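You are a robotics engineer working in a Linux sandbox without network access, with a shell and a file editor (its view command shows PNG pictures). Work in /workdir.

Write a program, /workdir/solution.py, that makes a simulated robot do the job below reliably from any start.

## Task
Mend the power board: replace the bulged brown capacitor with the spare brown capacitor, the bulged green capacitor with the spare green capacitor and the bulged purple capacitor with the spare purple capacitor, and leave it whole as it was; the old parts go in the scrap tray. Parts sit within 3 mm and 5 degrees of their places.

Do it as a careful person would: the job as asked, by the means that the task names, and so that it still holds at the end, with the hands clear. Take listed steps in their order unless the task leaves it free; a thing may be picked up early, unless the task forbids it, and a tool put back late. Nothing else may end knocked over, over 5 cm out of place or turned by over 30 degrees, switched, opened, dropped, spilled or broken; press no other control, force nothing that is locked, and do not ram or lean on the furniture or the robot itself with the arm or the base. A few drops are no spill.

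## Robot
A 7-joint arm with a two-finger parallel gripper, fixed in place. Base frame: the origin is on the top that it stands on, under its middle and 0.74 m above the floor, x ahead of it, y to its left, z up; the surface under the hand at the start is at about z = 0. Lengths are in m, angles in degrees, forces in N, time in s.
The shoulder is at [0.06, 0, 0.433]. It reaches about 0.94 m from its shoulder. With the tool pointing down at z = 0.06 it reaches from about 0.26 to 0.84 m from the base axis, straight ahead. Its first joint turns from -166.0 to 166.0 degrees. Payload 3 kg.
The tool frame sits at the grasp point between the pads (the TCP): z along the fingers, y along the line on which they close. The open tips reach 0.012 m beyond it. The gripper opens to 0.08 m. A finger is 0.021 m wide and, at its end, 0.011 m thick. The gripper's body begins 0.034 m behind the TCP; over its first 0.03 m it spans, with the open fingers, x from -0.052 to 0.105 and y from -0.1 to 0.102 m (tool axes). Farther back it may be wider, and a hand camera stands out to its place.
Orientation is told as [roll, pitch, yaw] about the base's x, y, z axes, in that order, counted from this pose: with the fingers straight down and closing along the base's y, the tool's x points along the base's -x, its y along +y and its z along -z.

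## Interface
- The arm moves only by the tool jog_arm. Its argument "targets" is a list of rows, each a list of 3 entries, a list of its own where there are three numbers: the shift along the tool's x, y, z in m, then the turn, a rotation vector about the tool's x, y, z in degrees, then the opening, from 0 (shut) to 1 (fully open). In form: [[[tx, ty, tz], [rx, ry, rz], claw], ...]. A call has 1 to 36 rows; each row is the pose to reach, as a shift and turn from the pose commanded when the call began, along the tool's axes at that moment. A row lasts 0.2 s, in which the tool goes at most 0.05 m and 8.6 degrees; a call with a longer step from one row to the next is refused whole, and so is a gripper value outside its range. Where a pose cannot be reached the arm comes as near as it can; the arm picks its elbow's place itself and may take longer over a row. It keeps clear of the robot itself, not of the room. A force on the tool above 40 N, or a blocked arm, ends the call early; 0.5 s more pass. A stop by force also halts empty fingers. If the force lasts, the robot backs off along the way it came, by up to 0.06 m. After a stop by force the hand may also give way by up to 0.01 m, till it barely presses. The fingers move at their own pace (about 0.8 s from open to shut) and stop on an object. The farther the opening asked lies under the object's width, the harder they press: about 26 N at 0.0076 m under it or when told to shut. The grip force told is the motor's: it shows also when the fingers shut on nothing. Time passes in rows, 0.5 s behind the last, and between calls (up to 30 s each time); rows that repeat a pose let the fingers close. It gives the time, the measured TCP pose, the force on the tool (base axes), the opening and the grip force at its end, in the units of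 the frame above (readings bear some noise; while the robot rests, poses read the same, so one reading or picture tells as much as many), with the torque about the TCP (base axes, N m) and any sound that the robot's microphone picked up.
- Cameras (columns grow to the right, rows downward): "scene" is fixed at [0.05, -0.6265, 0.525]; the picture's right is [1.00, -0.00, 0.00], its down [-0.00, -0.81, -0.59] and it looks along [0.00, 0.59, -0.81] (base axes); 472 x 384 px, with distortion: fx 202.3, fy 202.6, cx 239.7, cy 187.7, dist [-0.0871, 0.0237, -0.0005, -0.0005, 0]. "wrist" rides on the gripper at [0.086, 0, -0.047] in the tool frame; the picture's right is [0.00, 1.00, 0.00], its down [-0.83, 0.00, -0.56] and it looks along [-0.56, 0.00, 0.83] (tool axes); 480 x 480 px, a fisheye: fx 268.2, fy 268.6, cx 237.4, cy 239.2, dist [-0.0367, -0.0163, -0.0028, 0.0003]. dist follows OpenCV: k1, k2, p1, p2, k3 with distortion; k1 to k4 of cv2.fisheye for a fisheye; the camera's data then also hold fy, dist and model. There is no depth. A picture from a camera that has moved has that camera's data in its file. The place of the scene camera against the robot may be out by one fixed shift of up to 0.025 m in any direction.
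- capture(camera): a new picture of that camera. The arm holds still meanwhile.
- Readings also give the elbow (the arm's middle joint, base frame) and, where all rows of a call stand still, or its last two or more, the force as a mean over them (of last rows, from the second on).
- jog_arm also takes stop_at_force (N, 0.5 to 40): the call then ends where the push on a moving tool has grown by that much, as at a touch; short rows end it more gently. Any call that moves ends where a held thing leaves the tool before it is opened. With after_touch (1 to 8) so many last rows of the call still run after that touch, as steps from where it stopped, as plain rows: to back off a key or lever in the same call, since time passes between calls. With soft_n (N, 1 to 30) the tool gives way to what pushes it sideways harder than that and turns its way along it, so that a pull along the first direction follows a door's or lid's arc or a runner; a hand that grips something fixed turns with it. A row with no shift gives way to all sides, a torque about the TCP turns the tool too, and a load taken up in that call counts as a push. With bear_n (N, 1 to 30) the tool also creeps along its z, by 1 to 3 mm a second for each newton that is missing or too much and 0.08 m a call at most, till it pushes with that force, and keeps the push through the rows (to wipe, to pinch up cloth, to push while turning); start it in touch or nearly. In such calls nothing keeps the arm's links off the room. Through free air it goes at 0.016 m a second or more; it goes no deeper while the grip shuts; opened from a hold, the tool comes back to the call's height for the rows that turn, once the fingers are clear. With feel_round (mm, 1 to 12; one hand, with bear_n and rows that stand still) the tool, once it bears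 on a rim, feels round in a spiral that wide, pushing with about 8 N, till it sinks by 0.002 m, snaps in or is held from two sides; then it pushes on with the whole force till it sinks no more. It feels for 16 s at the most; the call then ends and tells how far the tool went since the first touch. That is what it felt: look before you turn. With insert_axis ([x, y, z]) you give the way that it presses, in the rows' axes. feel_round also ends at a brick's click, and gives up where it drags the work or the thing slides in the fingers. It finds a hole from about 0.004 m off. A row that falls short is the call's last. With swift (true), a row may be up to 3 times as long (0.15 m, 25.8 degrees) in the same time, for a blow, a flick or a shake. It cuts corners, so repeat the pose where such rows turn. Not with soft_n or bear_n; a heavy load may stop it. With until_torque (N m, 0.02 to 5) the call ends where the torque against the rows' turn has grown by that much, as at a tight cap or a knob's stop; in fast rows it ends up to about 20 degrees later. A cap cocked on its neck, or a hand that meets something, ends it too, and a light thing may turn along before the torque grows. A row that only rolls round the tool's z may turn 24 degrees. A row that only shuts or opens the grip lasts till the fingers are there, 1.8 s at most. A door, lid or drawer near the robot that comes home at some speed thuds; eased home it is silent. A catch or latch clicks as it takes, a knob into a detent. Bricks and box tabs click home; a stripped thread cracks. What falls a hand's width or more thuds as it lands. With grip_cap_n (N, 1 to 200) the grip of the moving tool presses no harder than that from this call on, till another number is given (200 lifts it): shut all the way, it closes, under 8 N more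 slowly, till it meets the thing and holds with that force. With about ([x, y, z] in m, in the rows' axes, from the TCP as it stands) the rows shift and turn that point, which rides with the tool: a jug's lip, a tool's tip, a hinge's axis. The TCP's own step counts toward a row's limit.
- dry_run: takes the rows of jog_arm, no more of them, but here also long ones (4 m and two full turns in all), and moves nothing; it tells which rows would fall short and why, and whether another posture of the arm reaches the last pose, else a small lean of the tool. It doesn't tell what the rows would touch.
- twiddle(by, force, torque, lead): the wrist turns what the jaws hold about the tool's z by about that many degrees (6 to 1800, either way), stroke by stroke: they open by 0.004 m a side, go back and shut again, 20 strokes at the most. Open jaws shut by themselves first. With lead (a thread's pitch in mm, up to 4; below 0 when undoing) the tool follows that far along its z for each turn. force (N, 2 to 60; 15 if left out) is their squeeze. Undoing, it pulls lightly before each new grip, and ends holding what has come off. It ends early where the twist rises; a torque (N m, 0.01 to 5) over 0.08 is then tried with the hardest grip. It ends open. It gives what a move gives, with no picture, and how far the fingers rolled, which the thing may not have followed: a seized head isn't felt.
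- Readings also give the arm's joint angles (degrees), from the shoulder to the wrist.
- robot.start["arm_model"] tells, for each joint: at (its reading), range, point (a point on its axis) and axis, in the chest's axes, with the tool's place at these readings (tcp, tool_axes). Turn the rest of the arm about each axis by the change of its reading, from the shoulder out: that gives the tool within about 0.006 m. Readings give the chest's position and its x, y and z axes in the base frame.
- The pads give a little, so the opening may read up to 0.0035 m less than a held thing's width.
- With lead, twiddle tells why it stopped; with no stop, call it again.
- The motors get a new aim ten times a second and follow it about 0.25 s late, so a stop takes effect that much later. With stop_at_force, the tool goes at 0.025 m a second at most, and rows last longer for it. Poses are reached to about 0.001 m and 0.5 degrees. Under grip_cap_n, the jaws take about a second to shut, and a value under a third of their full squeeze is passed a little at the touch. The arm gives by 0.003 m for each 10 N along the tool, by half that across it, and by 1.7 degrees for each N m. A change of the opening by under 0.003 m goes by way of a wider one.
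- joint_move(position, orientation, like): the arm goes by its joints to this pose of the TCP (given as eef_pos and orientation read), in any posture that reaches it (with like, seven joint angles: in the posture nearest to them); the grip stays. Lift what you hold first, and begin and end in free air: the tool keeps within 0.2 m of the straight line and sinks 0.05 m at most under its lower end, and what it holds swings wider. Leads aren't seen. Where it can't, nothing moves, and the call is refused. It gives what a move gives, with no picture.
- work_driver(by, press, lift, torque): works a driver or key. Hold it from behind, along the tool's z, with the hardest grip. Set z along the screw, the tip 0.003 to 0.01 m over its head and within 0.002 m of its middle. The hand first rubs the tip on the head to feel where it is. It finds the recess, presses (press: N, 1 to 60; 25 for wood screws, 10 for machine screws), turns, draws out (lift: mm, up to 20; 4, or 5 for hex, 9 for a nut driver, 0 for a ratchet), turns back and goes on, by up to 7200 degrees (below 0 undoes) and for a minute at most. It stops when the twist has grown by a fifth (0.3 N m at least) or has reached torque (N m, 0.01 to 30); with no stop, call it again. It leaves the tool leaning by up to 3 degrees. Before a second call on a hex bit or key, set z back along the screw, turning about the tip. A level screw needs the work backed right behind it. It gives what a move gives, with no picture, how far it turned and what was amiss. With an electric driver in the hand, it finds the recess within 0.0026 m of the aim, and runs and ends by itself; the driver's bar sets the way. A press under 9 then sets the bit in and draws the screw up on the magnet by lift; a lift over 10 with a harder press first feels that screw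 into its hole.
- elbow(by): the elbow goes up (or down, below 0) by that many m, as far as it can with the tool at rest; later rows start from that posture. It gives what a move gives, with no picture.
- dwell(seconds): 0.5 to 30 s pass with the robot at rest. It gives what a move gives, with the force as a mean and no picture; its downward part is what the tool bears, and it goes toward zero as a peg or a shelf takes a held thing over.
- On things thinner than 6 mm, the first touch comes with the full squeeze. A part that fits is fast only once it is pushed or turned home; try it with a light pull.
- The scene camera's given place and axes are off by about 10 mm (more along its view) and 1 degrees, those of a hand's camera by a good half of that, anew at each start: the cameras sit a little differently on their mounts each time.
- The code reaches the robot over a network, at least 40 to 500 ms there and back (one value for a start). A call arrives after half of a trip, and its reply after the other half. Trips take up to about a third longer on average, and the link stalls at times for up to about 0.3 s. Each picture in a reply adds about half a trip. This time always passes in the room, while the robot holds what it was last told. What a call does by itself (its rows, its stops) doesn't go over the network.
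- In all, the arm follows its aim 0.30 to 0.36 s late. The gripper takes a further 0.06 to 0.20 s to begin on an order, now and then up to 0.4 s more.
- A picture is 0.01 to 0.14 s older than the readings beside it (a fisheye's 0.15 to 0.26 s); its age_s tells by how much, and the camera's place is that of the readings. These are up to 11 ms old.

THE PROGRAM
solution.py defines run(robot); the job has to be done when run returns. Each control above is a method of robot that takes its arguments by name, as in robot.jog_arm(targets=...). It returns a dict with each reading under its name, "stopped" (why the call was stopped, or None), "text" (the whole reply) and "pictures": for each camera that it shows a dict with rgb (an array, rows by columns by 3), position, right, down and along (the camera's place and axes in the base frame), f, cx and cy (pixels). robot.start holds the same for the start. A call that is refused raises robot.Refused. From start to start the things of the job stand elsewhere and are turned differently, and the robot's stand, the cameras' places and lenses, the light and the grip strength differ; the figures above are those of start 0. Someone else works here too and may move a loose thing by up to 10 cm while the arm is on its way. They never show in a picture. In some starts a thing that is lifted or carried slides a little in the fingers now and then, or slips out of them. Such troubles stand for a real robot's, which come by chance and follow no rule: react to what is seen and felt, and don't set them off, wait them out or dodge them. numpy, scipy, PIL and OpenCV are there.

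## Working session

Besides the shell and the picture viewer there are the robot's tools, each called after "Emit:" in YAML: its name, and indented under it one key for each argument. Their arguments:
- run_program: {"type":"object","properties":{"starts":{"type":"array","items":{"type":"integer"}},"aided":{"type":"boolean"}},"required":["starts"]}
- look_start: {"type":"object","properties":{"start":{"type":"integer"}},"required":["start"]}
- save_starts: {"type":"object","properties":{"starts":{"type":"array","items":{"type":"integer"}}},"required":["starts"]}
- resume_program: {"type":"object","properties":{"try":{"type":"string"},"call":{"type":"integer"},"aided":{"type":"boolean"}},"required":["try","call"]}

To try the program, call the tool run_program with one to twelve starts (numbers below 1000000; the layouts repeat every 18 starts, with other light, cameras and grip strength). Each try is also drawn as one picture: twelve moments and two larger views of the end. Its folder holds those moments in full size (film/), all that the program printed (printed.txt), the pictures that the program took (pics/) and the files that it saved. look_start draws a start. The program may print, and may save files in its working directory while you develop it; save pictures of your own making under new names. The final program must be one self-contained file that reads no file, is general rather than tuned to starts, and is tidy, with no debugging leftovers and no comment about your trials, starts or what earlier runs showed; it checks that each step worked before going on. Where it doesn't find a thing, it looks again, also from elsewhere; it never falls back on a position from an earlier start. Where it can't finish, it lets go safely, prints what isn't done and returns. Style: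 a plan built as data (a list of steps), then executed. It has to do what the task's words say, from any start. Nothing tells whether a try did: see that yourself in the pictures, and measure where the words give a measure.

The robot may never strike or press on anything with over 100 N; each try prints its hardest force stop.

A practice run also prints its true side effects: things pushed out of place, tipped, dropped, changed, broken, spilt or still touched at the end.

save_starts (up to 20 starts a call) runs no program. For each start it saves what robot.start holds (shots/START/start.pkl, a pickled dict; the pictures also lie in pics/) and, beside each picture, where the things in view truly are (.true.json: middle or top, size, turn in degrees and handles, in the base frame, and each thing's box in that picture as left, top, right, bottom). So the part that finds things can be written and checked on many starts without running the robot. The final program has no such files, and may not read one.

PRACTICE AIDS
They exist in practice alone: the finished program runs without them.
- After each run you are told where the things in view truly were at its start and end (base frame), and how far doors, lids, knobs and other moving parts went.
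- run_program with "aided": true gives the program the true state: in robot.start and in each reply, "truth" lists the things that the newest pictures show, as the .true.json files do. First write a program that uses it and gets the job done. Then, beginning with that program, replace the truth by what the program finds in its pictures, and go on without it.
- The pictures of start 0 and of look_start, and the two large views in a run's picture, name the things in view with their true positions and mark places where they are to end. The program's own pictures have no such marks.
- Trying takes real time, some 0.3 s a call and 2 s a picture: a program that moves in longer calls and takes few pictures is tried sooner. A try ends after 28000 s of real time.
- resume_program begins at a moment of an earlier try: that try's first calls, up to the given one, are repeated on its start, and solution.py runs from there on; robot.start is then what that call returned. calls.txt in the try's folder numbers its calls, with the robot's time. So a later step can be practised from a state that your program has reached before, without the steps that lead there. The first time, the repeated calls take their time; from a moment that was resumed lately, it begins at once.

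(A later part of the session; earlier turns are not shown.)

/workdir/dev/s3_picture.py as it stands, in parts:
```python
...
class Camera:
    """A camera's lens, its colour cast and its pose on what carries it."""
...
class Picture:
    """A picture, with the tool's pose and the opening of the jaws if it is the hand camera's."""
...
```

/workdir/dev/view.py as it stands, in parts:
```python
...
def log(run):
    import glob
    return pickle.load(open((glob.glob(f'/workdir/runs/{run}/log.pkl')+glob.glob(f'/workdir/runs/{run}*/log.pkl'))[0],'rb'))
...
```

Emit:
run_program:
  starts: [8]
  aided: true

```text
start 8: the program ran to its end; ended at 390 s after 217 calls; force stops 0; side effects: none; picture: runs/021_start8/film.png
truly, at the start (base frame, m): dead power board middle [0.31, 0.024, 0.031], turned 34.0 degrees; spare brown capacitor middle [0.586, -0.118, 0.009], turned -59.0 degrees; spare green capacitor middle [0.531, -0.127, 0.008], turned -117.0 degrees; spare purple capacitor middle [0.709, -0.033, 0.007], turned 149.0 degrees; bulged brown capacitor middle [0.305, -0.022, 0.045], turned 34.0 degrees; bulged green capacitor middle [0.348, 0.051, 0.041], turned 34.0 degrees; bulged purple capacitor middle [0.397, 0.038, 0.039], turned 34.0 degrees; scrap top [0.569, 0.096, 0.004], turned 7.0 degrees; spares tray middle [0.574, -0.042, 0.007], turned 4.0 degrees; scrap tray middle [0.569, 0.096, 0.014], turned 7.0 degrees
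truly, at the end (base frame, m): dead power board middle [0.31, 0.024, 0.031], turned 34.0 degrees; spare brown capacitor middle [0.305, -0.022, 0.043], turned 34.0 degrees; spare green capacitor middle [0.531, -0.127, 0.008], turned -117.0 degrees; bulged brown capacitor middle [0.567, 0.102, 0.013], turned -60.0 degrees; bulged green capacitor middle [0.348, 0.051, 0.041], turned 34.0 degrees; bulged purple capacitor middle [0.397, 0.038, 0.039], turned 34.0 degrees; scrap top [0.569, 0.096, 0.004], turned 7.0 degrees; scrap tray middle [0.569, 0.096, 0.014], turned 7.0 degrees; spares tray middle [0.574, -0.042, 0.007], turned 4.0 degrees; repair leaflet middle [0.472, 0.327, 0.133], turned -4.0 degrees; orange plug middle [0.216, 0.278, 0.009], turned 0.0 degrees; red plug middle [0.181, 0.278, 0.009], turned 0.0 degrees; purple plug middle [0.146, 0.278, 0.009], turned 0.0 degrees; pink plug middle [0.111, 0.278, 0.009], turned 0.0 degrees
7 of 12 cpu 62 ['the board has moved', 'the board has moved', 'the board has moved', 'the board has moved', 'the board has moved', 'the board has moved', 'the board has moved', 'Not done: put the bulged green capacitor in the scrap tray; seat the spare green capacitor; put the bulged purple capacitor in the scrap tray; seat the spare purple capacitor; check the mended board']
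```

```bash
cd /workdir/dev; python tr.py 021_start8 75 235 | cut -c1-190; cat >> data.py <<'E'
def shots(run):
    """pictures of a job run by log index"""
    L=log(run); st=L[0][2]; P={}
    for i,(n,k,o) in enumerate(L):
        if n=='capture' and 'pose' in k:
            cam=Camera(st['pictures']['wrist']); cam.offset,cam.axes,cam.gain=k['offset'],k['axes'],k['gain']
            P[i]=(o,cam,k)
    class G:
        ids=list(P); log=L
        def __getitem__(s,i):
            o,cam,k=P[i]; p=Picture(o['pictures']['wrist']['rgb'],cam,k['pose'],k['opening']); p.truth={t['name']:t for t in o.get('truth') or []}; p.i=i; return p
    return G()
E
```

```text
76   capture
77     fit_can (can(purple [707.4 -34.9   7.9] 59) 0.712)
79 >>> Done: find the spare purple capacitor
80 == take_out_old (brown)
81   c54 t99 jog_a  [711.5 -25.8  78.8] [ 0  5 45] F [-0.5 -0.3 -0.2] op26.1  
82   c55 t104 joint  [575.2 -86.5  80.4] [  1  20 114] F [ 0.2  0.2 -0.2] op26.1  
83   c56 t107 joint  [305.3 -22.  101.6] [   0    0 -176] F [ 0.7 -0.1  0.2] op26.1  
86   capture
87   c60 t110 jog_a  [303.5 -22.9  86.1] [   0    0 -176] F [-0.1  0.2 -0.1] op26.1  
88   c61 t113 jog_a {'stop_at_force': 4.0} [306.4 -21.8  57.7] [   0    0 -176] F [ 0.2 -0.4  0.4] op26.1  
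89   c62 t114 jog_a  [306.4 -21.8  57.7] [   0    0 -176] F [ 0.  -1.   0.7] op16.8  
90   c63 t116 jog_a  [305.2 -23.2  71.2] [   0    0 -176] F [0.  0.  0.5] op16.8 pop 
91   c64 t118 jog_a  [306.9 -21.8 107.1] [   0    0 -176] F [0.  0.1 0.7] op16.8  
93   capture
94     find_holes ([305.2 -22.7  29.8] 0.86)
95 == scrap_old (brown)
96   c67 t124 joint  [473.8  14.8  98.1] [  2   8 137] F [ 0.1  0.9 -0.9] op16.7  
97   c68 t127 joint  [550.   93.4  98. ] [ 0  0 90] F [ 0.6 -0.2 -0.5] op16.7  
100   capture
101   c72 t130 jog_a  [551.3  92.7  72.3] [ 0  0 90] F [-0.3  0.6  0.1] op16.7  
102   c73 t133 jog_a {'stop_at_force': 3.0} [551.2  90.9  37.5] [ 0  0 90] F [-0.7 -0.5 -0.1] op16.7  
103   c74 t135 jog_a  [551.1  90.9  37.4] [ 0  0 90] F [ 0.1 -0.1  0.2] op30.0  
104   c75 t137 jog_a  [552.5  91.  107.4] [ 0  0 90] F [-0.9  0.6  0.2] op30.0  
105 == inspect ((bulged brown) [551.1  92.2  38. ])
106   c76 t140 joint  [548.7 135.   92.9] [ 0 34 90] F [-0.9  0.4  0.5] op30.0  
108   capture
109   c79 t145 joint  [566.3 115.1  85.1] [ 0  5 90] F [0.2 0.  0.1] op30.0  
111   capture
112     fit_can (can(brown [568.6 105.9  10.1] 34) 0.604)
114 >>> Done: put the bulged brown capacitor in the scrap tray
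115 == take_spare (brown)
116 == pick_up ((spare brown))
117   c82 t149 jog_a  [566.3 115.   85.1] [ 0  5 90] F [-0.6  0.8 -0.4] op25.8  
118   c83 t154 joint  [ 588.5 -116.7   59.6] [ 0  0 31] F [ 0.7 -0.4  0.5] op25.8  
121   capture
122     fit_can (can(brown [ 588.5 -116.4    8.9] 31) 0.849)
123   c87 t159 jog_a  [ 587.6 -115.2   44.8] [ 0  0 31] F [-0.6  0.6 -0.5] op25.8  
124   c88 t161 jog_a {'stop_at_force': 4.0} [ 589.2 -117.1   14.2] [ 0  0 31] F [ 0.2  0.4 -0.5] op25.8  
125   c89 t162 jog_a  [ 589.  -117.5   14. ] [ 0  0 31] F [-0.2 -0.2  0. ] op16.8  
126   c90 t165 jog_a  [ 588.7 -118.5   57.1] [ 0  0 31] F [-0.1  0.2 -0.8] op16.8  
127 == stand_spare_up (brown)
128 == lay_at_edge ()
129   c91 t171 joint  [ 409.5 -131.5   58.8] [  0   0 -90] F [ 1.  -0.1 -0.4] op16.8  
132   capture
133   c95 t174 jog_a  [ 409.2 -131.5   33.2] [  0   0 -90] F [-0.5  0.5  0.2] op16.8  
134   c96 t176 jog_a {'stop_at_force': 3.0} [ 410.8 -129.    14.1] [  0   0 -90] F [-0.1 -0.2 -0.2] op16.8  
135   c97 t178 jog_a  [ 410.7 -129.    14. ] [  0   0 -90] F [1.  0.3 0.1] op25.4  
136   c98 t179 jog_a  [ 410.2 -126.7   59.7] [  0   0 -90] F [ 0.1 -0.3  0.7] op25.4  
138   capture
139     fit_can (can(brown [ 412.5 -130.2    9. ] -89) 0.83)
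140 == take_by_top ((spare brown))
141   c101 t183 jog_a  [ 410.2 -126.5   59.8] [  0   0 -90] F [ 0.3  0.3 -0.2] op29.7  
142   c102 t186 joint  [ 415.3 -128.8  114.1] [  0   0 -90] F [-0.1  0.4  0.9] op29.7  
143   c103 t188 joint  [ 436.6 -111.5   51.1] [-13  42 -97] F [ 0.  -0.3 -0.3] op29.7  
144   c104 t190 joint  [ 440.8 -152.7  101.6] [91 90  2] F [ 0.5 -0.1 -0.9] op29.7  
145   c105 t192 joint  [ 412.8 -143.7   47.3] [115  90  26] F [-1.  -0.8 -0.3] op29.7  
148   capture
149     fit_can (can(brown [ 412.5 -128.4    9. ] -90) 0.794)
150   c109 t195 jog_a  [ 412.7 -140.7   32.7] [113  90  23] F [-0.3  0.3  0.5] op29.7  
151   c110 t198 jog_a {'stop_at_force': 3.0} [ 413.2 -142.    11.5] [ -12   90 -102] F [0.7 1.3 0.7] op29.1  stopped in row 9: the force on the tool changed by as much as was aske
153   c112 t200 jog_a  [ 412.5 -141.1   12.6] [-150   90  121] F [-0.2 -0.5  0.6] op29.4  
154   c113 t202 jog_a  [ 412.2 -141.5   12.4] [-150   90  120] F [-0.2 -0.3 -0.7] op16.8  
155   c114 t204 jog_a  [ 412.4 -142.5   54.4] [-145   90  126] F [-0.3 -0.1  0. ] op16.8  
157   capture
158     locate_grip (grip([-4.8  0.6 -2.7] l-0.3 r0.0) 0.574)
159     find_roll (grip([-4.8  0.6 -2.7] l-0.3 r93.9) 0.901)
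160 == turn_spare_for_socket (brown)
161 == seat_spare (brown)
162 == plug (board ((-0.03 -0.036)) (180))
163   c117 t208 joint  [ 425.7 -146.9   84.5] [-148   90  123] F [ 0.8  0.5 -0.8] op16.8  
164   c118 t211 joint  [548.4 -59.9  75. ] [ -42   38 -180] F [-0.2  0.2  0.7] op16.8  
165   c119 t215 joint  [324.7 -28.4 134.4] [  0   0 128] F [-0.4 -0.1  0.1] op16.8  
166   c120 t217 joint  [308.3 -26.6 104.6] [  0   0 128] F [-0.3  0.8 -0.3] op16.8  
169   capture
170     locate_grip (grip([-5.6  0.3 -2.1] l1.6 r93.9) 0.544)
171     find_roll (grip([-5.6  0.3 -2.1] l1.6 r94.7) 0.879)
172   c124 t222 jog_a {'stop_at_force': 6.0} [307.7 -27.2  80.8] [  0  -2 128] F [-0.3  0.2 -0.4] op16.8  
174   capture
175     locate_grip (grip([-6.9  0.3 -1.4] l1.8 r94.7) 0.539)
176     find_roll (grip([-6.9  0.3 -1.4] l1.8 r94.9) 0.876)
177     find_holes ([304.8 -22.4  29.8] 0.821)
178 == push_in (([309.3 -27.6  60.2] (3, 3)))
179   c127 t227 jog_a {'stop_at_force': 4.0} [309.8 -27.1  69.3] [  0  -2 129] F [-0.6 -0.2 -0.2] op16.8  
180   c128 t228 jog_a {'stop_at_force': 4.0} [309.9 -27.2  64.6] [  0  -2 129] F [ 0.2 -0.9  0.4] op16.8  stopped in row 4: the force on the tool changed by as much as was aske
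181   c129 t234 jog_a {'bear_n': 10, 'feel_round': 3} [308.2 -26.3  58.7] [  0  -2 129] F [ 0.3 -0.2  0.5] op16.8 snap stopped in row 3: it sank and bears again, or is held from two sides; 
182   c130 t236 jog_a  [308.2 -26.4  58.7] [  0  -2 129] F [0.1 0.8 0.9] op22.9  
183   c131 t238 jog_a  [308.4 -27.4 105.5] [  0  -2 129] F [ 0.6  0.6 -0.5] op22.9  
185   capture
186     lid_at (0.00121 0.51)
187 >>> Done: seat the spare brown capacitor
188 == take_out_old (green)
189   c134 t242 jog_a  [308.5 -27.4 105.4] [  0  -2 129] F [-0.2  0.4  0.6] op23.8  
190   c135 t247 joint  [347.6  50.7  94.8] [   0    0 -146] F [ 0.7 -0.4  0.9] op23.8  
193   capture
194   c139 t250 jog_a  [346.2  51.5 124. ] [   0    0 -146] F [ 0.3 -0.7 -0.8] op23.8  
195 == find_again (board)
196   c140 t254 joint  [361.8 104.3 183.7] [ -8  19 -72] F [-0.3  0.6  0.6] op23.8  
197   c141 t256 joint  [324.9  25.  261.3] [ 0 28  0] F [-0.2  0.5 -0.1] op23.8  
199   capture
200     find_slab block([310.7  24.2] 33.6)
201 >>> the board has moved
202 == recover ()
204 == take_out_old (green)
205   c145 t261 jog_a  [324.9  25.2 261.2] [ 0 28  0] F [-1.   0.1  0.3] op23.8  
206   c146 t266 joint  [390.7 114.3 177.5] [ -2  23 -70] F [-0.3  0.7 -0.6] op23.8  
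207   c147 t268 joint  [347.9  50.8  94.7] [   0    0 -146] F [ 0.   0.  -0.2] op23.8  
210   capture
211   c151 t272 jog_a  [349.5  52.  124.7] [   0    0 -146] F [-0.1  0.  -0.5] op23.8  
212 == find_again (board)
213   c152 t275 joint  [362.6 102.4 184.6] [ -8  18 -72] F [ 0.1 -0.8  0.3] op23.8  
214   c153 t278 joint  [325.6  25.5 261.3] [ 0 28  0] F [ 0.3  0.1 -0.8] op23.8  
216   capture
217     find_slab block([310.4  24.4] 33.7)
218 >>> the board has moved
219 == recover ()
221 == take_out_old (green)
222   c157 t282 jog_a  [325.6  25.6 261.3] [ 0 28  0] F [-0.7  0.   0.1] op23.8  
223   c158 t287 joint  [391.1 114.6 177.2] [ -2  23 -70] F [ 0.3 -0.2 -0.9] op23.8  
224   c159 t290 joint  [348.3  51.3  94.4] [   0    0 -146] F [-0.3 -0.6  0.3] op23.8  
227   capture
228   c163 t293 jog_a  [347.7  50.9 124.3] [   0    0 -146] F [ 0.2  0.2 -0.2] op23.8  
229 == find_again (board)
230   c164 t296 joint  [363.  103.1 183.7] [ -8  18 -72] F [-0.5 -0.2  0. ] op23.8  
231   c165 t299 joint  [324.9  25.4 261.5] [ 0 28  0] F [-0.8 -0.1  0.8] op23.8  
233   capture
234     find_slab block([310.2  24.5] 33.6)
235 >>> the board has moved
```

```bash
cd /workdir/dev; wc -l s*.py dbg2.py data.py tr.py view.py; cat s1_base.py s2_motion.py
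```

```text
  120 s1_base.py
  251 s2_motion.py
  129 s3_picture.py
  146 s4_find.py
  169 s5_caps.py
  160 s6_hand.py
   79 s7_bench.py
  141 s8_eyes.py
  527 s9_job.py
   45 dbg2.py
   45 data.py
   30 tr.py
   22 view.py
 1864 total
"""Mend the power board: swap its three bulged capacitors for the spares.

Lengths are in metres, angles in degrees, forces in newtons.  A pose is a pair
(position, axes) in the base frame, with the axes as the columns of a matrix.
"""
from dataclasses import dataclass, replace
from functools import lru_cache

import cv2
import numpy as np
from scipy import ndimage
from scipy.optimize import least_squares, minimize
from scipy.spatial.transform import Rotation


class Setback(Exception):
    """A step did not work out."""


class NoWay(Setback):
    """The arm cannot get to a pose."""


class Lost(Setback):
    """A thing was not found anywhere."""


# --------------------------------------------------------------------------- geometry

UP = np.array([0.0, 0.0, 1.0])
TOOL_DOWN = np.diag([-1.0, 1.0, -1.0])


def turn(axis, angle):
    return Rotation.from_euler(axis, angle, degrees=True).as_matrix()


def turn_vector(matrix):
    return Rotation.from_matrix(matrix).as_rotvec(degrees=True)


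def turn_by(vector):
    return Rotation.from_rotvec(vector, degrees=True).as_matrix()


def level(heading):
    """The level unit vector with this heading."""
    return np.array([np.cos(np.radians(heading)), np.sin(np.radians(heading)), 0.0])


def heading_of(vector):
    return float(np.degrees(np.arctan2(vector[1], vector[0])))


def wrap(angle, period=360.0):
    return (angle + period / 2) % period - period / 2


def at_height(point, z):
    return np.array([point[0], point[1], z])


def apart(one, other):
    """The distance in plan."""
    return np.linalg.norm(one[..., :2] - other[..., :2], axis=-1)


def hand_axes(heading, tilt=0.0):
    """Tool axes with the camera towards `heading` and the fingers tilted from straight down towards it."""
    return turn("z", heading + 180) @ turn("y", tilt) @ TOOL_DOWN


def axes_from_angles(angles):
    return turn("xyz", angles) @ TOOL_DOWN


def angles_from_axes(axes):
    m = axes @ TOOL_DOWN
    yaw = np.arctan2(m[1, 0], m[0, 0])
    rest = turn("z", -np.degrees(yaw)) @ m
    return np.degrees([np.arctan2(-rest[1, 2], rest[1, 1]), np.arctan2(-rest[2, 0], rest[0, 0]), yaw])


def between(start, end, step, turn_step=7.0):
    """Poses on the straight way from one pose (left out) to another."""
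    shift, twist = end[0] - start[0], turn_vector(start[1].T @ end[1])
    count = max(1, int(np.ceil(max(np.linalg.norm(shift) / step, np.linalg.norm(twist) / turn_step))))
    return [(start[0] + shift * k / count, start[1] @ turn_by(twist * k / count)) for k in range(1, count + 1)]


def lattice(*ranges):
    return np.stack(np.meshgrid(*ranges, indexing="ij"), -1)


@dataclass
class Block:
    """An upright box, or with `rounding` equal to its half sizes an upright cylinder."""
    centre: np.ndarray
    heading: float
    half: tuple
    top: float
    bottom: float = -1.0
    rounding: float = 0.0

    def local(self, points):
        return (points[..., :2] - self.centre[:2]) @ turn("z", self.heading)[:2, :2]

    def world(self, points):
        return points @ turn("z", self.heading).T + at_height(self.centre, self.top)

    def distance_in_plan(self, points):
        out = np.abs(self.local(points)) - self.half + self.rounding
        return np.linalg.norm(np.maximum(out, 0), axis=-1) + np.minimum(out.max(-1), 0) - self.rounding

    def distance(self, points):
        plan = self.distance_in_plan(points)
        rise = np.maximum(points[..., 2] - self.top, self.bottom - points[..., 2])
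        return np.hypot(np.maximum(plan, 0), np.maximum(rise, 0)) + np.minimum(np.maximum(plan, rise), 0)


# --------------------------------------------------------------------------- the arm

FULL_OPENING = 0.08
FINGER_TIP = 0.012
FINGER_HALF_WIDTH = 0.0105
ROBOT_STAND = [
    Block(np.array([0.0, 0.05]), 0.0, (0.152, 0.177), 0.101),
    Block(np.array([0.02, 0.0]), 0.0, (0.115, 0.095), 0.24, rounding=0.07),
    Block(np.array([0.06, 0.0]), 0.0, (0.075, 0.075), 0.5, rounding=0.075),
]


def spheres(xs, ys, zs, radius):
    centres = lattice(xs, ys, zs).reshape(-1, 3)
    return np.column_stack([centres, np.full(len(centres), radius)])


HAND = np.vstack([
    spheres([-0.012, 0.012], np.linspace(-0.092, 0.092, 15), [-0.044], 0.012),
    spheres([0.0], np.linspace(-0.074, 0.074, 7), [-0.072], 0.034),
    spheres([-0.037], [-0.015, 0.015], [-0.077, -0.1], 0.02),
    spheres([0.094], [0.0], [-0.057], 0.023),
    spheres([0.07], [0.0], [-0.082], 0.016),
    spheres([0.045], [0.0], [-0.1], 0.02),
    spheres([0.0], [0.0], [-0.125], 0.06),
    spheres([0.0], [0.0], [-0.18, -0.24], 0.07),
])


def fingers(opening):
    """Points on the two fingers, in the tool frame."""
    across = np.linspace(-FINGER_HALF_WIDTH, FINGER_HALF_WIDTH, 5)
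    return np.vstack([spheres(across, side * (opening / 2 + np.array([0.0, 0.5, 1.0]) * thickness), [z], 0.0)
                      for z, thickness in ((FINGER_TIP, 0.011), (0.002, 0.0135), (-0.01, 0.02), (-0.024, 0.027))
                      for side in (-1, 1)])


class Kinematics:
    """The arm's geometry; every method works on many postures at once."""

    def __init__(self, start):
        model, chest, origin = start["arm_model"], np.array(start["chest axes"]).T, np.array(start["chest position"])
        self.reference = np.array(model["at"])
        self.low, self.high = np.array(model["range"]).T
        self.points = np.array(model["point"]) @ chest.T + origin
        self.axes = np.array(model["axis"]) @ chest.T
        self.axes /= np.linalg.norm(self.axes, axis=1, keepdims=True)
        self.tcp = chest @ model["tcp"] + origin
        self.tool = Rotation.from_matrix(chest @ np.array(model["tool_axes"]).T).as_matrix()

    def forward(self, postures):
        """TCP, tool axes, joint points and joint axes."""
        rotation, shift = np.tile(np.eye(3), (len(postures), 1, 1)), np.zeros((len(postures), 3))
        points, axes = [], []
        for point, axis, angle in zip(self.points, self.axes, (postures - self.reference).T):
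            points.append(rotation @ point + shift)
            axes.append(rotation @ axis)
            rotation = rotation @ turn_by(angle[:, None] * axis)
            shift = points[-1] - rotation @ point
        return rotation @ self.tcp + shift, rotation @ self.tool, np.stack(points, 1), np.stack(axes, 1)

    def pose(self, posture):
        tcp, tool = self.forward(posture[None])[:2]
        return tcp[0], tool[0]

    def solve(self, postures, pose, rounds, centring=0.0):
        """Bring the postures to the pose by least joint motion; also tell which of them got there."""
        for done in range(rounds + 1):
            tcp, tool, points, axes = self.forward(postures)
            error = np.hstack([pose[0] - tcp, 0.2 * np.radians(turn_vector(pose[1] @ tool.transpose(0, 2, 1)))])
            if done == rounds:
                return postures, np.linalg.norm(error, axis=1) < 5e-4
            rates = np.concatenate([np.cross(axes, tcp[:, None] - points), 0.2 * axes], 2)
            inverse = rates @ np.linalg.inv(rates.transpose(0, 2, 1) @ rates + 2e-5 * np.eye(6))
            push = np.maximum(self.low + 20 - postures, 0) - np.maximum(postures - self.high + 20, 0)
            push = np.radians(push) * (centring if done < rounds - 4 else 0.0)
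            error -= np.einsum("njk,nj->nk", rates, push)
            change = np.degrees(np.einsum("njk,nk->nj", inverse, error) + push)
            change *= 25 / np.maximum(np.abs(change).max(1, keepdims=True), 25)
            postures = np.clip(postures + change, self.low, self.high)

    def postures_for(self, pose, present):
        """A spread of postures that reach the pose."""
        bearing = heading_of(pose[0] - self.points[0])
        seeds = [[bearing - swivel, 25, swivel, 130, forearm, 25, hand]
                 for swivel in (-30, 0, 30) for forearm in range(-150, 151, 50) for hand in (-160, -80, 0, 80)]
        postures, reached = self.solve(np.vstack([present, seeds]), pose, 24, centring=0.3)
        postures = postures[reached & (np.abs(postures[:, 2]) < 100)]
        return postures[np.unique(np.round(postures / 12), axis=0, return_index=True)[1]]

    def strain(self, postures):
        """How awkward each posture is: joints near their ends, the elbow low or to the side."""
        room = np.minimum(postures - self.low, self.high - postures)
        elbow = self.forward(postures)[2][:, 3]
        swivel = np.abs(postures[:, 2]) / 60 + np.maximum(0.55 - elbow[:, 2], 0) * 10
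        return (np.maximum(1 - room / 20, 0) ** 2).sum(1) * 3 + swivel + np.where(room.min(1) < 2.5, np.inf, 0)

    def body(self, postures, carried):
        """Sphere centres and radii of the hand, of the tool-frame spheres `carried`, and of wrist and forearm."""
        tcp, tool, points, _ = self.forward(postures)
        riding = np.vstack([HAND, carried])
        share = np.linspace(0, 1, 5)[:, None]
        forearm = points[:, None, 4] * (1 - share) + points[:, None, 3] * share
        centres = np.concatenate([tcp[:, None] + riding[:, :3] @ tool.transpose(0, 2, 1), forearm], 1)
        return centres, np.concatenate([riding[:, 3], [0.09, 0.09, 0.075, 0.075, 0.09]])


class Arm:
    """Moves the robot.  `bench.distance(points)` tells how far points are from what stands about."""

    def __init__(self, robot, bench):
        self.robot, self.bench = robot, bench
        self.kinematics = Kinematics(robot.start)
        self.random = np.random.default_rng(0)
        self.load = np.zeros((0, 4))
        self.read(robot.start)
        self.jaws = min(self.opening, FULL_OPENING)

    def read(self, reply):
        self.position, self.axes = np.array(reply["eef_pos"]), axes_from_angles(reply["orientation"])
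        self.posture, self.opening = np.array(reply["joint angles"]), reply["opening"]
        self.force = np.array(reply.get("mean force", reply["contact_force"]))
        self.stopped, self.heard = bool(reply["stopped"]), str(reply.get("heard") or "")

    @property
    def pose(self):
        return self.position, self.axes

    # ---- planning

    def gaps(self, postures, opening=None):
        """Least distance to anything for each posture: of hand and arm, and of the fingers with their load."""
        carried = np.vstack([fingers(self.opening if opening is None else opening), self.load])
        centres, radii = self.kinematics.body(postures, carried)
        gap = self.bench.distance(centres) - radii
        for block in ROBOT_STAND:
            gap[:, :-3] = np.minimum(gap[:, :-3], block.distance(centres[:, :-3]) - radii[:-3])
        front = np.zeros(len(radii), bool)
        front[len(HAND):len(HAND) + len(carried)] = True
        return gap[:, ~front].min(1), gap[:, front].min(1)

    def options(self, way, opening=None, margin=0.004):
        """Postures, with their costs and best first, from which the tool can be jogged along a list of poses."""
        starts = self.kinematics.postures_for(way[0], self.posture)
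        if not len(starts):
            return []
        postures, worst = starts, self.kinematics.strain(starts)
        body, front = self.gaps(starts, opening)
        worst[front < 0.006] = np.inf
        for start, end in zip(way, way[1:]):
            for pose in between(start, end, 0.015):
                postures, reached = self.kinematics.solve(postures, pose, 3)
                worst = np.maximum(worst, np.where(reached, self.kinematics.strain(postures), np.inf))
                body = np.minimum(body, self.gaps(postures, opening)[0])
        cost = worst + np.abs(starts - self.posture).max(1) / 150 + np.maximum(1 - body / 0.025, 0) * 2
        cost[body < margin] = np.inf
        return [(cost[k], starts[k]) for k in np.argsort(cost) if np.isfinite(cost[k])]

    def route_gap(self, route):
        """The least clearance along straight joint motions, with less asked close to the two ends."""
        postures = np.vstack([np.linspace(a, b, int(np.abs(b - a).max() / 3) + 2) for a, b in zip(route, route[1:])])
        gap = np.minimum(*self.gaps(postures))
        from_start, from_end = (np.abs(postures - end).max(1) for end in (route[0], route[-1]))
        wanted = np.minimum(0.02, np.minimum(0.7 * gap[0] + from_start * 3e-4, 0.7 * gap[-1] + from_end * 3e-4))
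        return (gap - wanted + 1e-3).min()

    def raised(self, posture, rise):
        position, axes = self.kinematics.pose(posture)
        outward = level(heading_of(position)) * rise * self.random.uniform(0, 0.6)
        return self.kinematics.solve(posture[None], (position + rise * UP + outward, axes), 8)[0][0]

    def route_to(self, goal, direct):
        routes = [[self.posture, goal]] if direct else []
        for rise in np.linspace(0.03, 0.3, 12):
            first, last = self.raised(self.posture, rise), self.raised(goal, rise)
            middle = self.raised((first + last) / 2 + self.random.normal(0, rise * 40, 7), rise / 2)
            routes += [[self.posture, self.raised((self.posture + goal) / 2, rise), goal],
                       [self.posture, first, last, goal], [self.posture, first, middle, last, goal]]
        if len(self.load):
            routes.sort(key=self.overhang)
        return next((route for route in routes if self.route_gap(route) > 0), None)

    def overhang(self, route):
        """How far a route takes the load out over the floor."""
        postures = np.vstack([np.linspace(a, b, 12) for a, b in zip(route, route[1:])])
        return max(self.bench.table.distance_in_plan(self.kinematics.forward(postures)[0]).max(), 0.0)

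    # ---- moving

    def travel(self, goal, pose):
        """Go through free air to the posture that holds the pose; tell whether the arm got there."""
        for attempt in range(3):
            route = self.route_to(goal, direct=attempt == 0)
            if route is None:
                return False
            stops = [stop for a, b in zip(route, route[1:])
                     for stop in np.linspace(a, b, int(np.abs(b - a).max() / 70) + 2)[1:]]
            for stop in stops:
                position, axes = pose if stop is stops[-1] else self.kinematics.pose(stop)
                try:
                    self.read(self.robot.joint_move(position=position.tolist(), like=stop.tolist(),
                                                    orientation=angles_from_axes(axes).tolist()))
                except self.robot.Refused:
                    break
                if self.stopped:
                    raise Setback("the arm was stopped on its way")
                if stop is not stops[-1] and np.abs(self.posture - stop).max() > 10:
                    break
            else:
                return True
        return False

    def rows(self, poses):
        return [[(self.axes.T @ (position - self.position)).tolist(), turn_vector(self.axes.T @ axes).tolist(),
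                 self.jaws / FULL_OPENING] for position, axes in poses]

    def can_follow(self, poses):
        answer = self.robot.dry_run(targets=self.rows(poses))
        return not answer.get("would fall short")

    def reach(self, ways, opening=None, margin=0.004):
        """Go to the start of the best of several (penalty, list of poses); return that one's index."""
        ranked = sorted((cost + penalty, index, rank, posture) for index, (penalty, way) in enumerate(ways)
                        for rank, (cost, posture) in enumerate(self.options(way, opening, margin)[:3]))
        for _, index, _, posture in ranked[:8]:
            way = ways[index][1]
            if self.travel(posture, way[0]) and (len(way) == 1 or self.can_follow(way[1:])):
                return index
        raise NoWay("the arm finds no clear way there")

    def jog(self, position, axes=None, step=0.03, **options):
        """Move the tool straight to a pose; tell whether it got there unhindered."""
        goal = (np.asarray(position, float), self.axes if axes is None else axes)
        while True:
            poses = between(self.pose, goal, step)
            self.read(self.robot.jog_arm(targets=self.rows(poses[:36]), **options))
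            if self.stopped or len(poses) <= 36:
                return not self.stopped and np.linalg.norm(self.position - goal[0]) < 0.005

    def set_jaws(self, opening, **options):
        self.jaws = min(opening, FULL_OPENING)
        self.read(self.robot.jog_arm(targets=self.rows([self.pose]), **options))

    def bear_down(self, force, **options):
        """Push along the tool with this force."""
        self.read(self.robot.jog_arm(targets=self.rows([self.pose] * 3), bear_n=force, **options))

    def rest(self):
        self.read(self.robot.dwell(seconds=0.5))
```

```bash
cd /workdir/dev; cat s3_picture.py s4_find.py
```

```text
# --------------------------------------------------------------------------- pictures

MAT_COLOUR = np.array([70.0, 97.0, 113.0])
SHADES = {  # the ranges of the red tint, of the blue tint and of brightness
    "mat": ((-0.45, -0.18), (0.04, 0.28), (12, 400)),
    "board": ((0.1, 0.75), (-4.0, -0.48), (30, 400)),
    "foam": ((0.2, 0.52), (-0.06, 0.2), (70, 400)),
    "tray": ((0.55, 4.0), (-0.45, 0.2), (25, 400)),
    "paper": ((-0.12, 0.12), (-0.25, 0.06), (60, 400)),
    "metal": ((-0.15, 0.13), (-0.13, 0.15), (30, 400)),
    "brown": ((0.06, 0.62), (-0.35, 0.07), (8, 135)),
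    "green": ((-2.0, -0.2), (-1.0, -0.1), (10, 400)),
    "purple": ((0.0, 1.0), (0.35, 2.0), (12, 400)),
}


def tint_of(colours):
    """Red and blue against green, on a log scale: what stays the same in light and shade."""
    logs = np.log(np.maximum(colours, 0) + 2.0)
    return logs[..., [0, 2]] - logs[..., 1:2]


class Camera:
    """A camera's lens, its colour cast and its pose on what carries it."""

    def __init__(self, data, carrier=(np.zeros(3), np.eye(3))):
        self.focal, self.middle = np.array([data["f"], data["fy"]]), np.array([data["cx"], data["cy"]])
        self.distortion, self.fisheye = np.array(data["dist"], float), data["model"] == "fisheye"
        axes = Rotation.from_matrix(np.column_stack([data["right"], data["down"], data["along"]])).as_matrix()
        self.offset, self.axes = carrier[1].T @ (data["position"] - carrier[0]), carrier[1].T @ axes
        self.gain = None

    def pixels(self, points):
        """Where points given in the camera's own frame show."""
        sideways = np.hypot(points[..., 0], points[..., 1]) + 1e-12
        angle = np.arctan2(sideways, points[..., 2])
        if self.fisheye:
            radius = angle * np.polyval([*self.distortion[::-1], 1], np.minimum(angle, 1.3) ** 2)
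        else:
            plain = np.tan(np.minimum(angle, 1.4))
            radius = plain * np.polyval([*self.distortion[[1, 0]], 1], np.minimum(plain, 1.7) ** 2)
        return points[..., :2] * (radius / sideways)[..., None] * self.focal + self.middle

    def rays(self, pixels):
        """The directions, in the camera's own frame, that pixels look along."""
        angles = np.linspace(0, 1.25, 400)
        radii = (self.pixels(np.column_stack([np.sin(angles), 0 * angles, np.cos(angles)])) - self.middle)[:, 0]
        flat = (pixels - self.middle) / self.focal
        radius = np.linalg.norm(flat, axis=-1, keepdims=True) + 1e-12
        angle = np.interp(radius, radii / self.focal[0], angles)
        return np.concatenate([flat / radius * np.sin(angle), np.cos(angle)], -1)

    def balance(self, rgb):
        """Take out the colour cast, as told by the mat (the bluest large thing) in the camera's first picture."""
        if self.gain is None:
            smooth = cv2.blur(rgb, (5, 5))
            tint = tint_of(smooth[smooth[..., 1] > 30])
            blueness = tint[:, 1] - tint[:, 0]
            mat = tint[blueness > np.percentile(blueness, 97) - 0.15]
            red, blue = np.exp(tint_of(MAT_COLOUR) - np.median(mat, axis=0))
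            self.gain = np.array([red, 1, blue], np.float32)
        return rgb * self.gain


class Picture:
    """A picture, with the tool's pose and the opening of the jaws if it is the hand camera's."""

    def __init__(self, rgb, camera, carrier=(np.zeros(3), np.eye(3)), opening=None):
        self.camera, self.carrier = camera, carrier
        self.rgb = camera.balance(np.asarray(rgb, np.float32))
        self.smooth = cv2.GaussianBlur(self.rgb, (0, 0), 0.7)
        self.tint = tint_of(self.smooth).astype(np.float32)
        self.light, self.whiteness = self.smooth.max(-1), self.smooth.min(-1)
        self.grid = lattice(np.arange(rgb.shape[0]), np.arange(rgb.shape[1]))[..., ::-1]
        self.clear = np.ones(rgb.shape[:2], bool) if opening is None else self.beside_hand(opening)

    def beside_hand(self, opening):
        """The pixels that neither the rim of the lens nor the hand takes."""
        hidden = (np.linalg.norm(self.grid - self.camera.middle, axis=-1) > 1.0 * self.camera.focal[0]).astype(np.uint8)
        finger = fingers(opening)[:, :3]
        for side in (-1, 1):
            for depth in (0.01, 0.0, -0.02):
                part = finger[(finger[:, 1] * side > 0) & (np.abs(finger[:, 2] - depth + 0.002) < 0.0125)]
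                cv2.fillConvexPoly(hidden, cv2.convexHull(self.pixels_on_tool(part).astype(np.int32)), 1)
        front = self.pixels_on_tool(spheres([0.018], np.linspace(-0.11, 0.11, 21), [-0.031], 0)[:, :3])
        cv2.fillPoly(hidden, [np.vstack([front, [[1000, 1000], [-500, 1000]]]).astype(np.int32)], 1)
        return cv2.dilate(hidden, np.ones((9, 9), np.uint8)) == 0

    @property
    def position(self):
        return self.carrier[0] + self.carrier[1] @ self.camera.offset

    @property
    def axes(self):
        return self.carrier[1] @ self.camera.axes

    def pixels(self, points):
        return self.camera.pixels((points - self.position) @ self.axes)

    def pixels_on_tool(self, points):
        return self.camera.pixels((points - self.camera.offset) @ self.camera.axes)

    def on_plane(self, pixels, z):
        """The points at height z that the pixels show; far away for those that look too level."""
        rays = self.camera.rays(pixels) @ self.axes.T
        return self.position + rays * (z - self.position[2]) / np.minimum(rays[..., 2:], -1e-3)

    @staticmethod
    def read(image, pixels):
        """The values of an image at any pixel positions; 0 outside it."""
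        flat = pixels.reshape(-1, 2).astype(np.float32)
        rows = np.pad(flat, ((0, -len(flat) % 1000), (0, 0))).reshape(-1, 1000, 2)
        values = cv2.remap(np.asarray(image, np.float32), rows, None, cv2.INTER_LINEAR)
        return values.reshape((-1,) + image.shape[2:])[:len(flat)].reshape(pixels.shape[:-1] + image.shape[2:])

    def sample(self, image, points):
        return self.read(image, self.pixels(points))

    def shows(self, points):
        return self.sample(self.clear, points) > 0.99

    @lru_cache(maxsize=100)
    def mask(self, *shades):
        """The pixels that have one of these shades."""
        values = np.dstack([self.tint, self.light])
        inside = [cv2.inRange(values, *np.array(SHADES[shade], float).T) > 0 for shade in shades]
        return np.any(inside, axis=0) & self.clear


# --------------------------------------------------------------------------- finding the large things

@dataclass(frozen=True)
class Slab:
    """A thing with a level, oblong top.  Its rim shows best in the given mix of red, green and blue."""
    shade: str
    half: tuple
    top: float
    mix: tuple


BOARD = Slab("board", (0.0998, 0.0698), 0.0298, (1, 0, -1))
FOAM = Slab("foam", (0.065, 0.03), 0.013, (1, 0, 0))
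TRAY = Slab("tray", (0.075, 0.055), 0.028, (1, -1, 0))
MAT = Slab("mat", (0.9, 0.33), 0.0, (-1, 0, 1))
LEAFLET_HALF, LEAFLET_HEIGHT = (0.21, 0.097), 0.265
CELL = 0.003


def plan_view(pictures, shade, points):
    """For each point, how many pictures show it in that shade, and how many show it at all."""
    matching, showing = np.zeros((2,) + points.shape[:-1])
    for picture in pictures:
        pixels = picture.pixels(points)
        matching += picture.read(picture.mask(shade), pixels)
        showing += picture.read(picture.clear, pixels)
    return matching, showing


def rim_of(block, sides=((0, 1), (0, -1), (1, 1), (1, -1)), count=30):
    """Points along the sides (axis, sign) of a block's top, and the directions that lead out there."""
    outward = np.repeat([np.eye(3)[axis] * sign for axis, sign in sides], count, axis=0)
    along = np.cross(UP, outward) * np.tile(np.linspace(-0.9, 0.9, count), len(sides))[:, None]
    return block.world((outward + along) * [*block.half, 0]), outward @ turn("z", block.heading).T


def rim_hits(picture, slab, points, outward, reach):
    """Search across the expected rim for the true one: its pixels, their normals, and which were found."""
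    pixels = picture.pixels(points)
    normals = (picture.pixels(points + 1e-3 * np.cross(UP, outward)) - pixels)[:, ::-1] * [1, -1]
    normals *= np.sign((normals * (picture.pixels(points + 1e-3 * outward) - pixels)).sum(1))[:, None]
    normals /= np.linalg.norm(normals, axis=1, keepdims=True) + 1e-12
    steps = np.arange(-reach - 2, reach + 2.01, 0.25)
    lines = pixels[:, None] + normals[:, None] * steps[:, None]

    def beside(image, shift):
        return picture.read(image, lines + shift * normals[:, None])

    contrast, inside = picture.rgb @ np.array(slab.mix, np.float32), picture.mask(slab.shade)
    fall = beside(contrast, -1) - beside(contrast, 1)
    fitting = (beside(inside, -3) > 0.5) & (beside(inside, 3.5) < 0.5) & (beside(picture.clear, 5) > 0.99)
    best = np.argmax(fall * fitting * (np.abs(steps) <= reach), axis=1)[:, None]
    peak = np.take_along_axis(fall * fitting, best, 1)
    weight = np.maximum(fall - peak / 2, 0) * (np.abs(steps - steps[best]) <= 2) + 1e-9
    return pixels + normals * np.average(steps * np.ones_like(weight), 1, weight)[:, None], normals, peak[:, 0] > 10


def fit_rim(pictures, slab, block, reaches=(8, 3), calibrate=False, **rim):
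    """Shift and turn a block onto the rim in the pictures, and with `calibrate` the camera on the hand too.

    Returns the block and, for each picture and side, how many points of the rim agree with it."""
    camera = pictures[0].camera
    offset, axes = camera.offset, camera.axes

    def placed(change):
        if calibrate:
            camera.offset, camera.axes = offset + change[4:7] / 1000, axes @ turn_by(change[7:] / 4)
        return replace(block, centre=block.centre[:2] + change[:2] / 1000, heading=block.heading + change[2] / 2)

    def misses(change):
        points = rim_of(placed(change), **rim)[0]
        return np.array([(((picture.pixels(points) - pixels) * normals).sum(1) + change[3]) * found
                         for picture, (pixels, normals, found) in zip(pictures, hits)])

    change = np.zeros(10 if calibrate else 4)
    restraint = np.array([0.02, 0.02, 0.02, 1.5] + [0.03] * 6)[:len(change)]
    for reach in reaches:
        hits = [rim_hits(picture, slab, *rim_of(placed(change), **rim), reach) for picture in pictures]
        change = least_squares(lambda x: np.append(misses(x), x * restraint), change,
                               loss="soft_l1" if reach > 3 else "cauchy", f_scale=max(reach / 8, 0.3)).x
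    agree = (np.abs(misses(change)) < 1) & np.array([found for _, _, found in hits])
    return placed(change), agree.reshape(len(pictures), -1, rim.get("count", 30)).sum(2)


def find_slab(pictures, slab):
    """The slab as a block, from the picture that shows it whole and best; None if none does."""
    found = []
    for picture in pictures:
        mask = cv2.morphologyEx(picture.mask(slab.shade).astype(np.uint8), cv2.MORPH_CLOSE, np.ones((3, 3)))
        mask = cv2.morphologyEx(mask, cv2.MORPH_OPEN, np.ones((3, 3)))
        for contour in cv2.findContours(mask, cv2.RETR_EXTERNAL, cv2.CHAIN_APPROX_NONE)[0]:
            outline = picture.on_plane(contour[:, 0].astype(float), slab.top)[:, :2].astype(np.float32)
            centre, size, heading = cv2.minAreaRect(outline)
            misfit = np.abs(np.sort(size)[::-1] / 2 / slab.half - 1).max()
            if misfit < 0.2 and cv2.contourArea(outline) > 0.7 * size[0] * size[1]:
                block = Block(np.array(centre), heading + 90 * (size[0] < size[1]), slab.half, slab.top)
                points, outward = rim_of(block)
                around = (points + 0.035 * outward) * [1, 1, 0]
                if picture.sample(picture.mask("mat"), around).mean() > 0.3:
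                    block, agree = fit_rim([picture], slab, block)
                    found.append((agree.sum() - 200 * misfit, block))
    return max(found, key=lambda entry: entry[0])[1] if found else None


def find_table(pictures):
    """The table as a block whose -y side is the front edge: the longest straight border of the mat."""
    span = np.arange(-1.2, 1.2, 2 * CELL)
    points = lattice(span, span, [0.0])[:, :, 0]
    matching, showing = plan_view(pictures, "mat", points)
    parts, count = ndimage.label(ndimage.binary_opening(matching > 0.5, iterations=3))
    if not count:
        return None
    sizes = np.bincount(parts.ravel())[1:]
    mat = np.isin(parts, 1 + np.flatnonzero(sizes > 0.15 * sizes.max()))
    border = points[mat & ndimage.binary_dilation(~mat & (showing > 0.5)) & ndimage.binary_erosion(showing > 0.5)]
    lines = []
    for heading in np.arange(0, 360, 0.5):
        depth = border @ level(heading + 90)
        edge = np.percentile(depth, 2)
        lines.append(((np.abs(depth - edge - 0.004) < 0.008).sum() * (abs(edge) < 0.4), heading, edge))
    _, heading, edge = max(lines)
    along = np.sign((points[mat] @ level(heading)).mean()) * (MAT.half[0] - 0.2)
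    return Block(level(heading) * along + level(heading + 90) * (edge + MAT.half[1]), heading, MAT.half, 0.0)


def table_cells(table):
    return table.world(lattice(*(np.arange(-half, half, CELL) for half in table.half), [0.0])[:, :, 0])


def find_leaflet(pictures, table):
    """The leaflet's footprint, from the long line on which its paper meets the mat."""
    cells = table_cells(table)
    (mat, showing), (paper, _) = plan_view(pictures, "mat", cells), plan_view(pictures, "paper", cells)
    contrast = ((paper - mat) / np.maximum(showing, 1)).astype(np.float32)
    window = lattice(*[np.arange(-75, 76) * CELL] * 2)
    best = (0.3, None)
    for twist in np.arange(-30, 30.1, 1.5):
        along, behind = np.moveaxis(window @ turn("z", twist)[:2, :2], -1, 0)
        kernel = np.sign(behind) * (np.abs(behind) < 0.012) * (np.abs(along) < LEAFLET_HALF[0])
        score = cv2.filter2D(contrast, -1, kernel / np.abs(kernel).sum(), borderType=cv2.BORDER_CONSTANT)
        if score.max() > best[0]:
            heading, foot = table.heading + twist, cells[np.unravel_index(score.argmax(), score.shape)]
            best = (score.max(), Block(foot + level(heading + 90) * LEAFLET_HALF[1], heading, LEAFLET_HALF, LEAFLET_HEIGHT))
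    return best[1]
```

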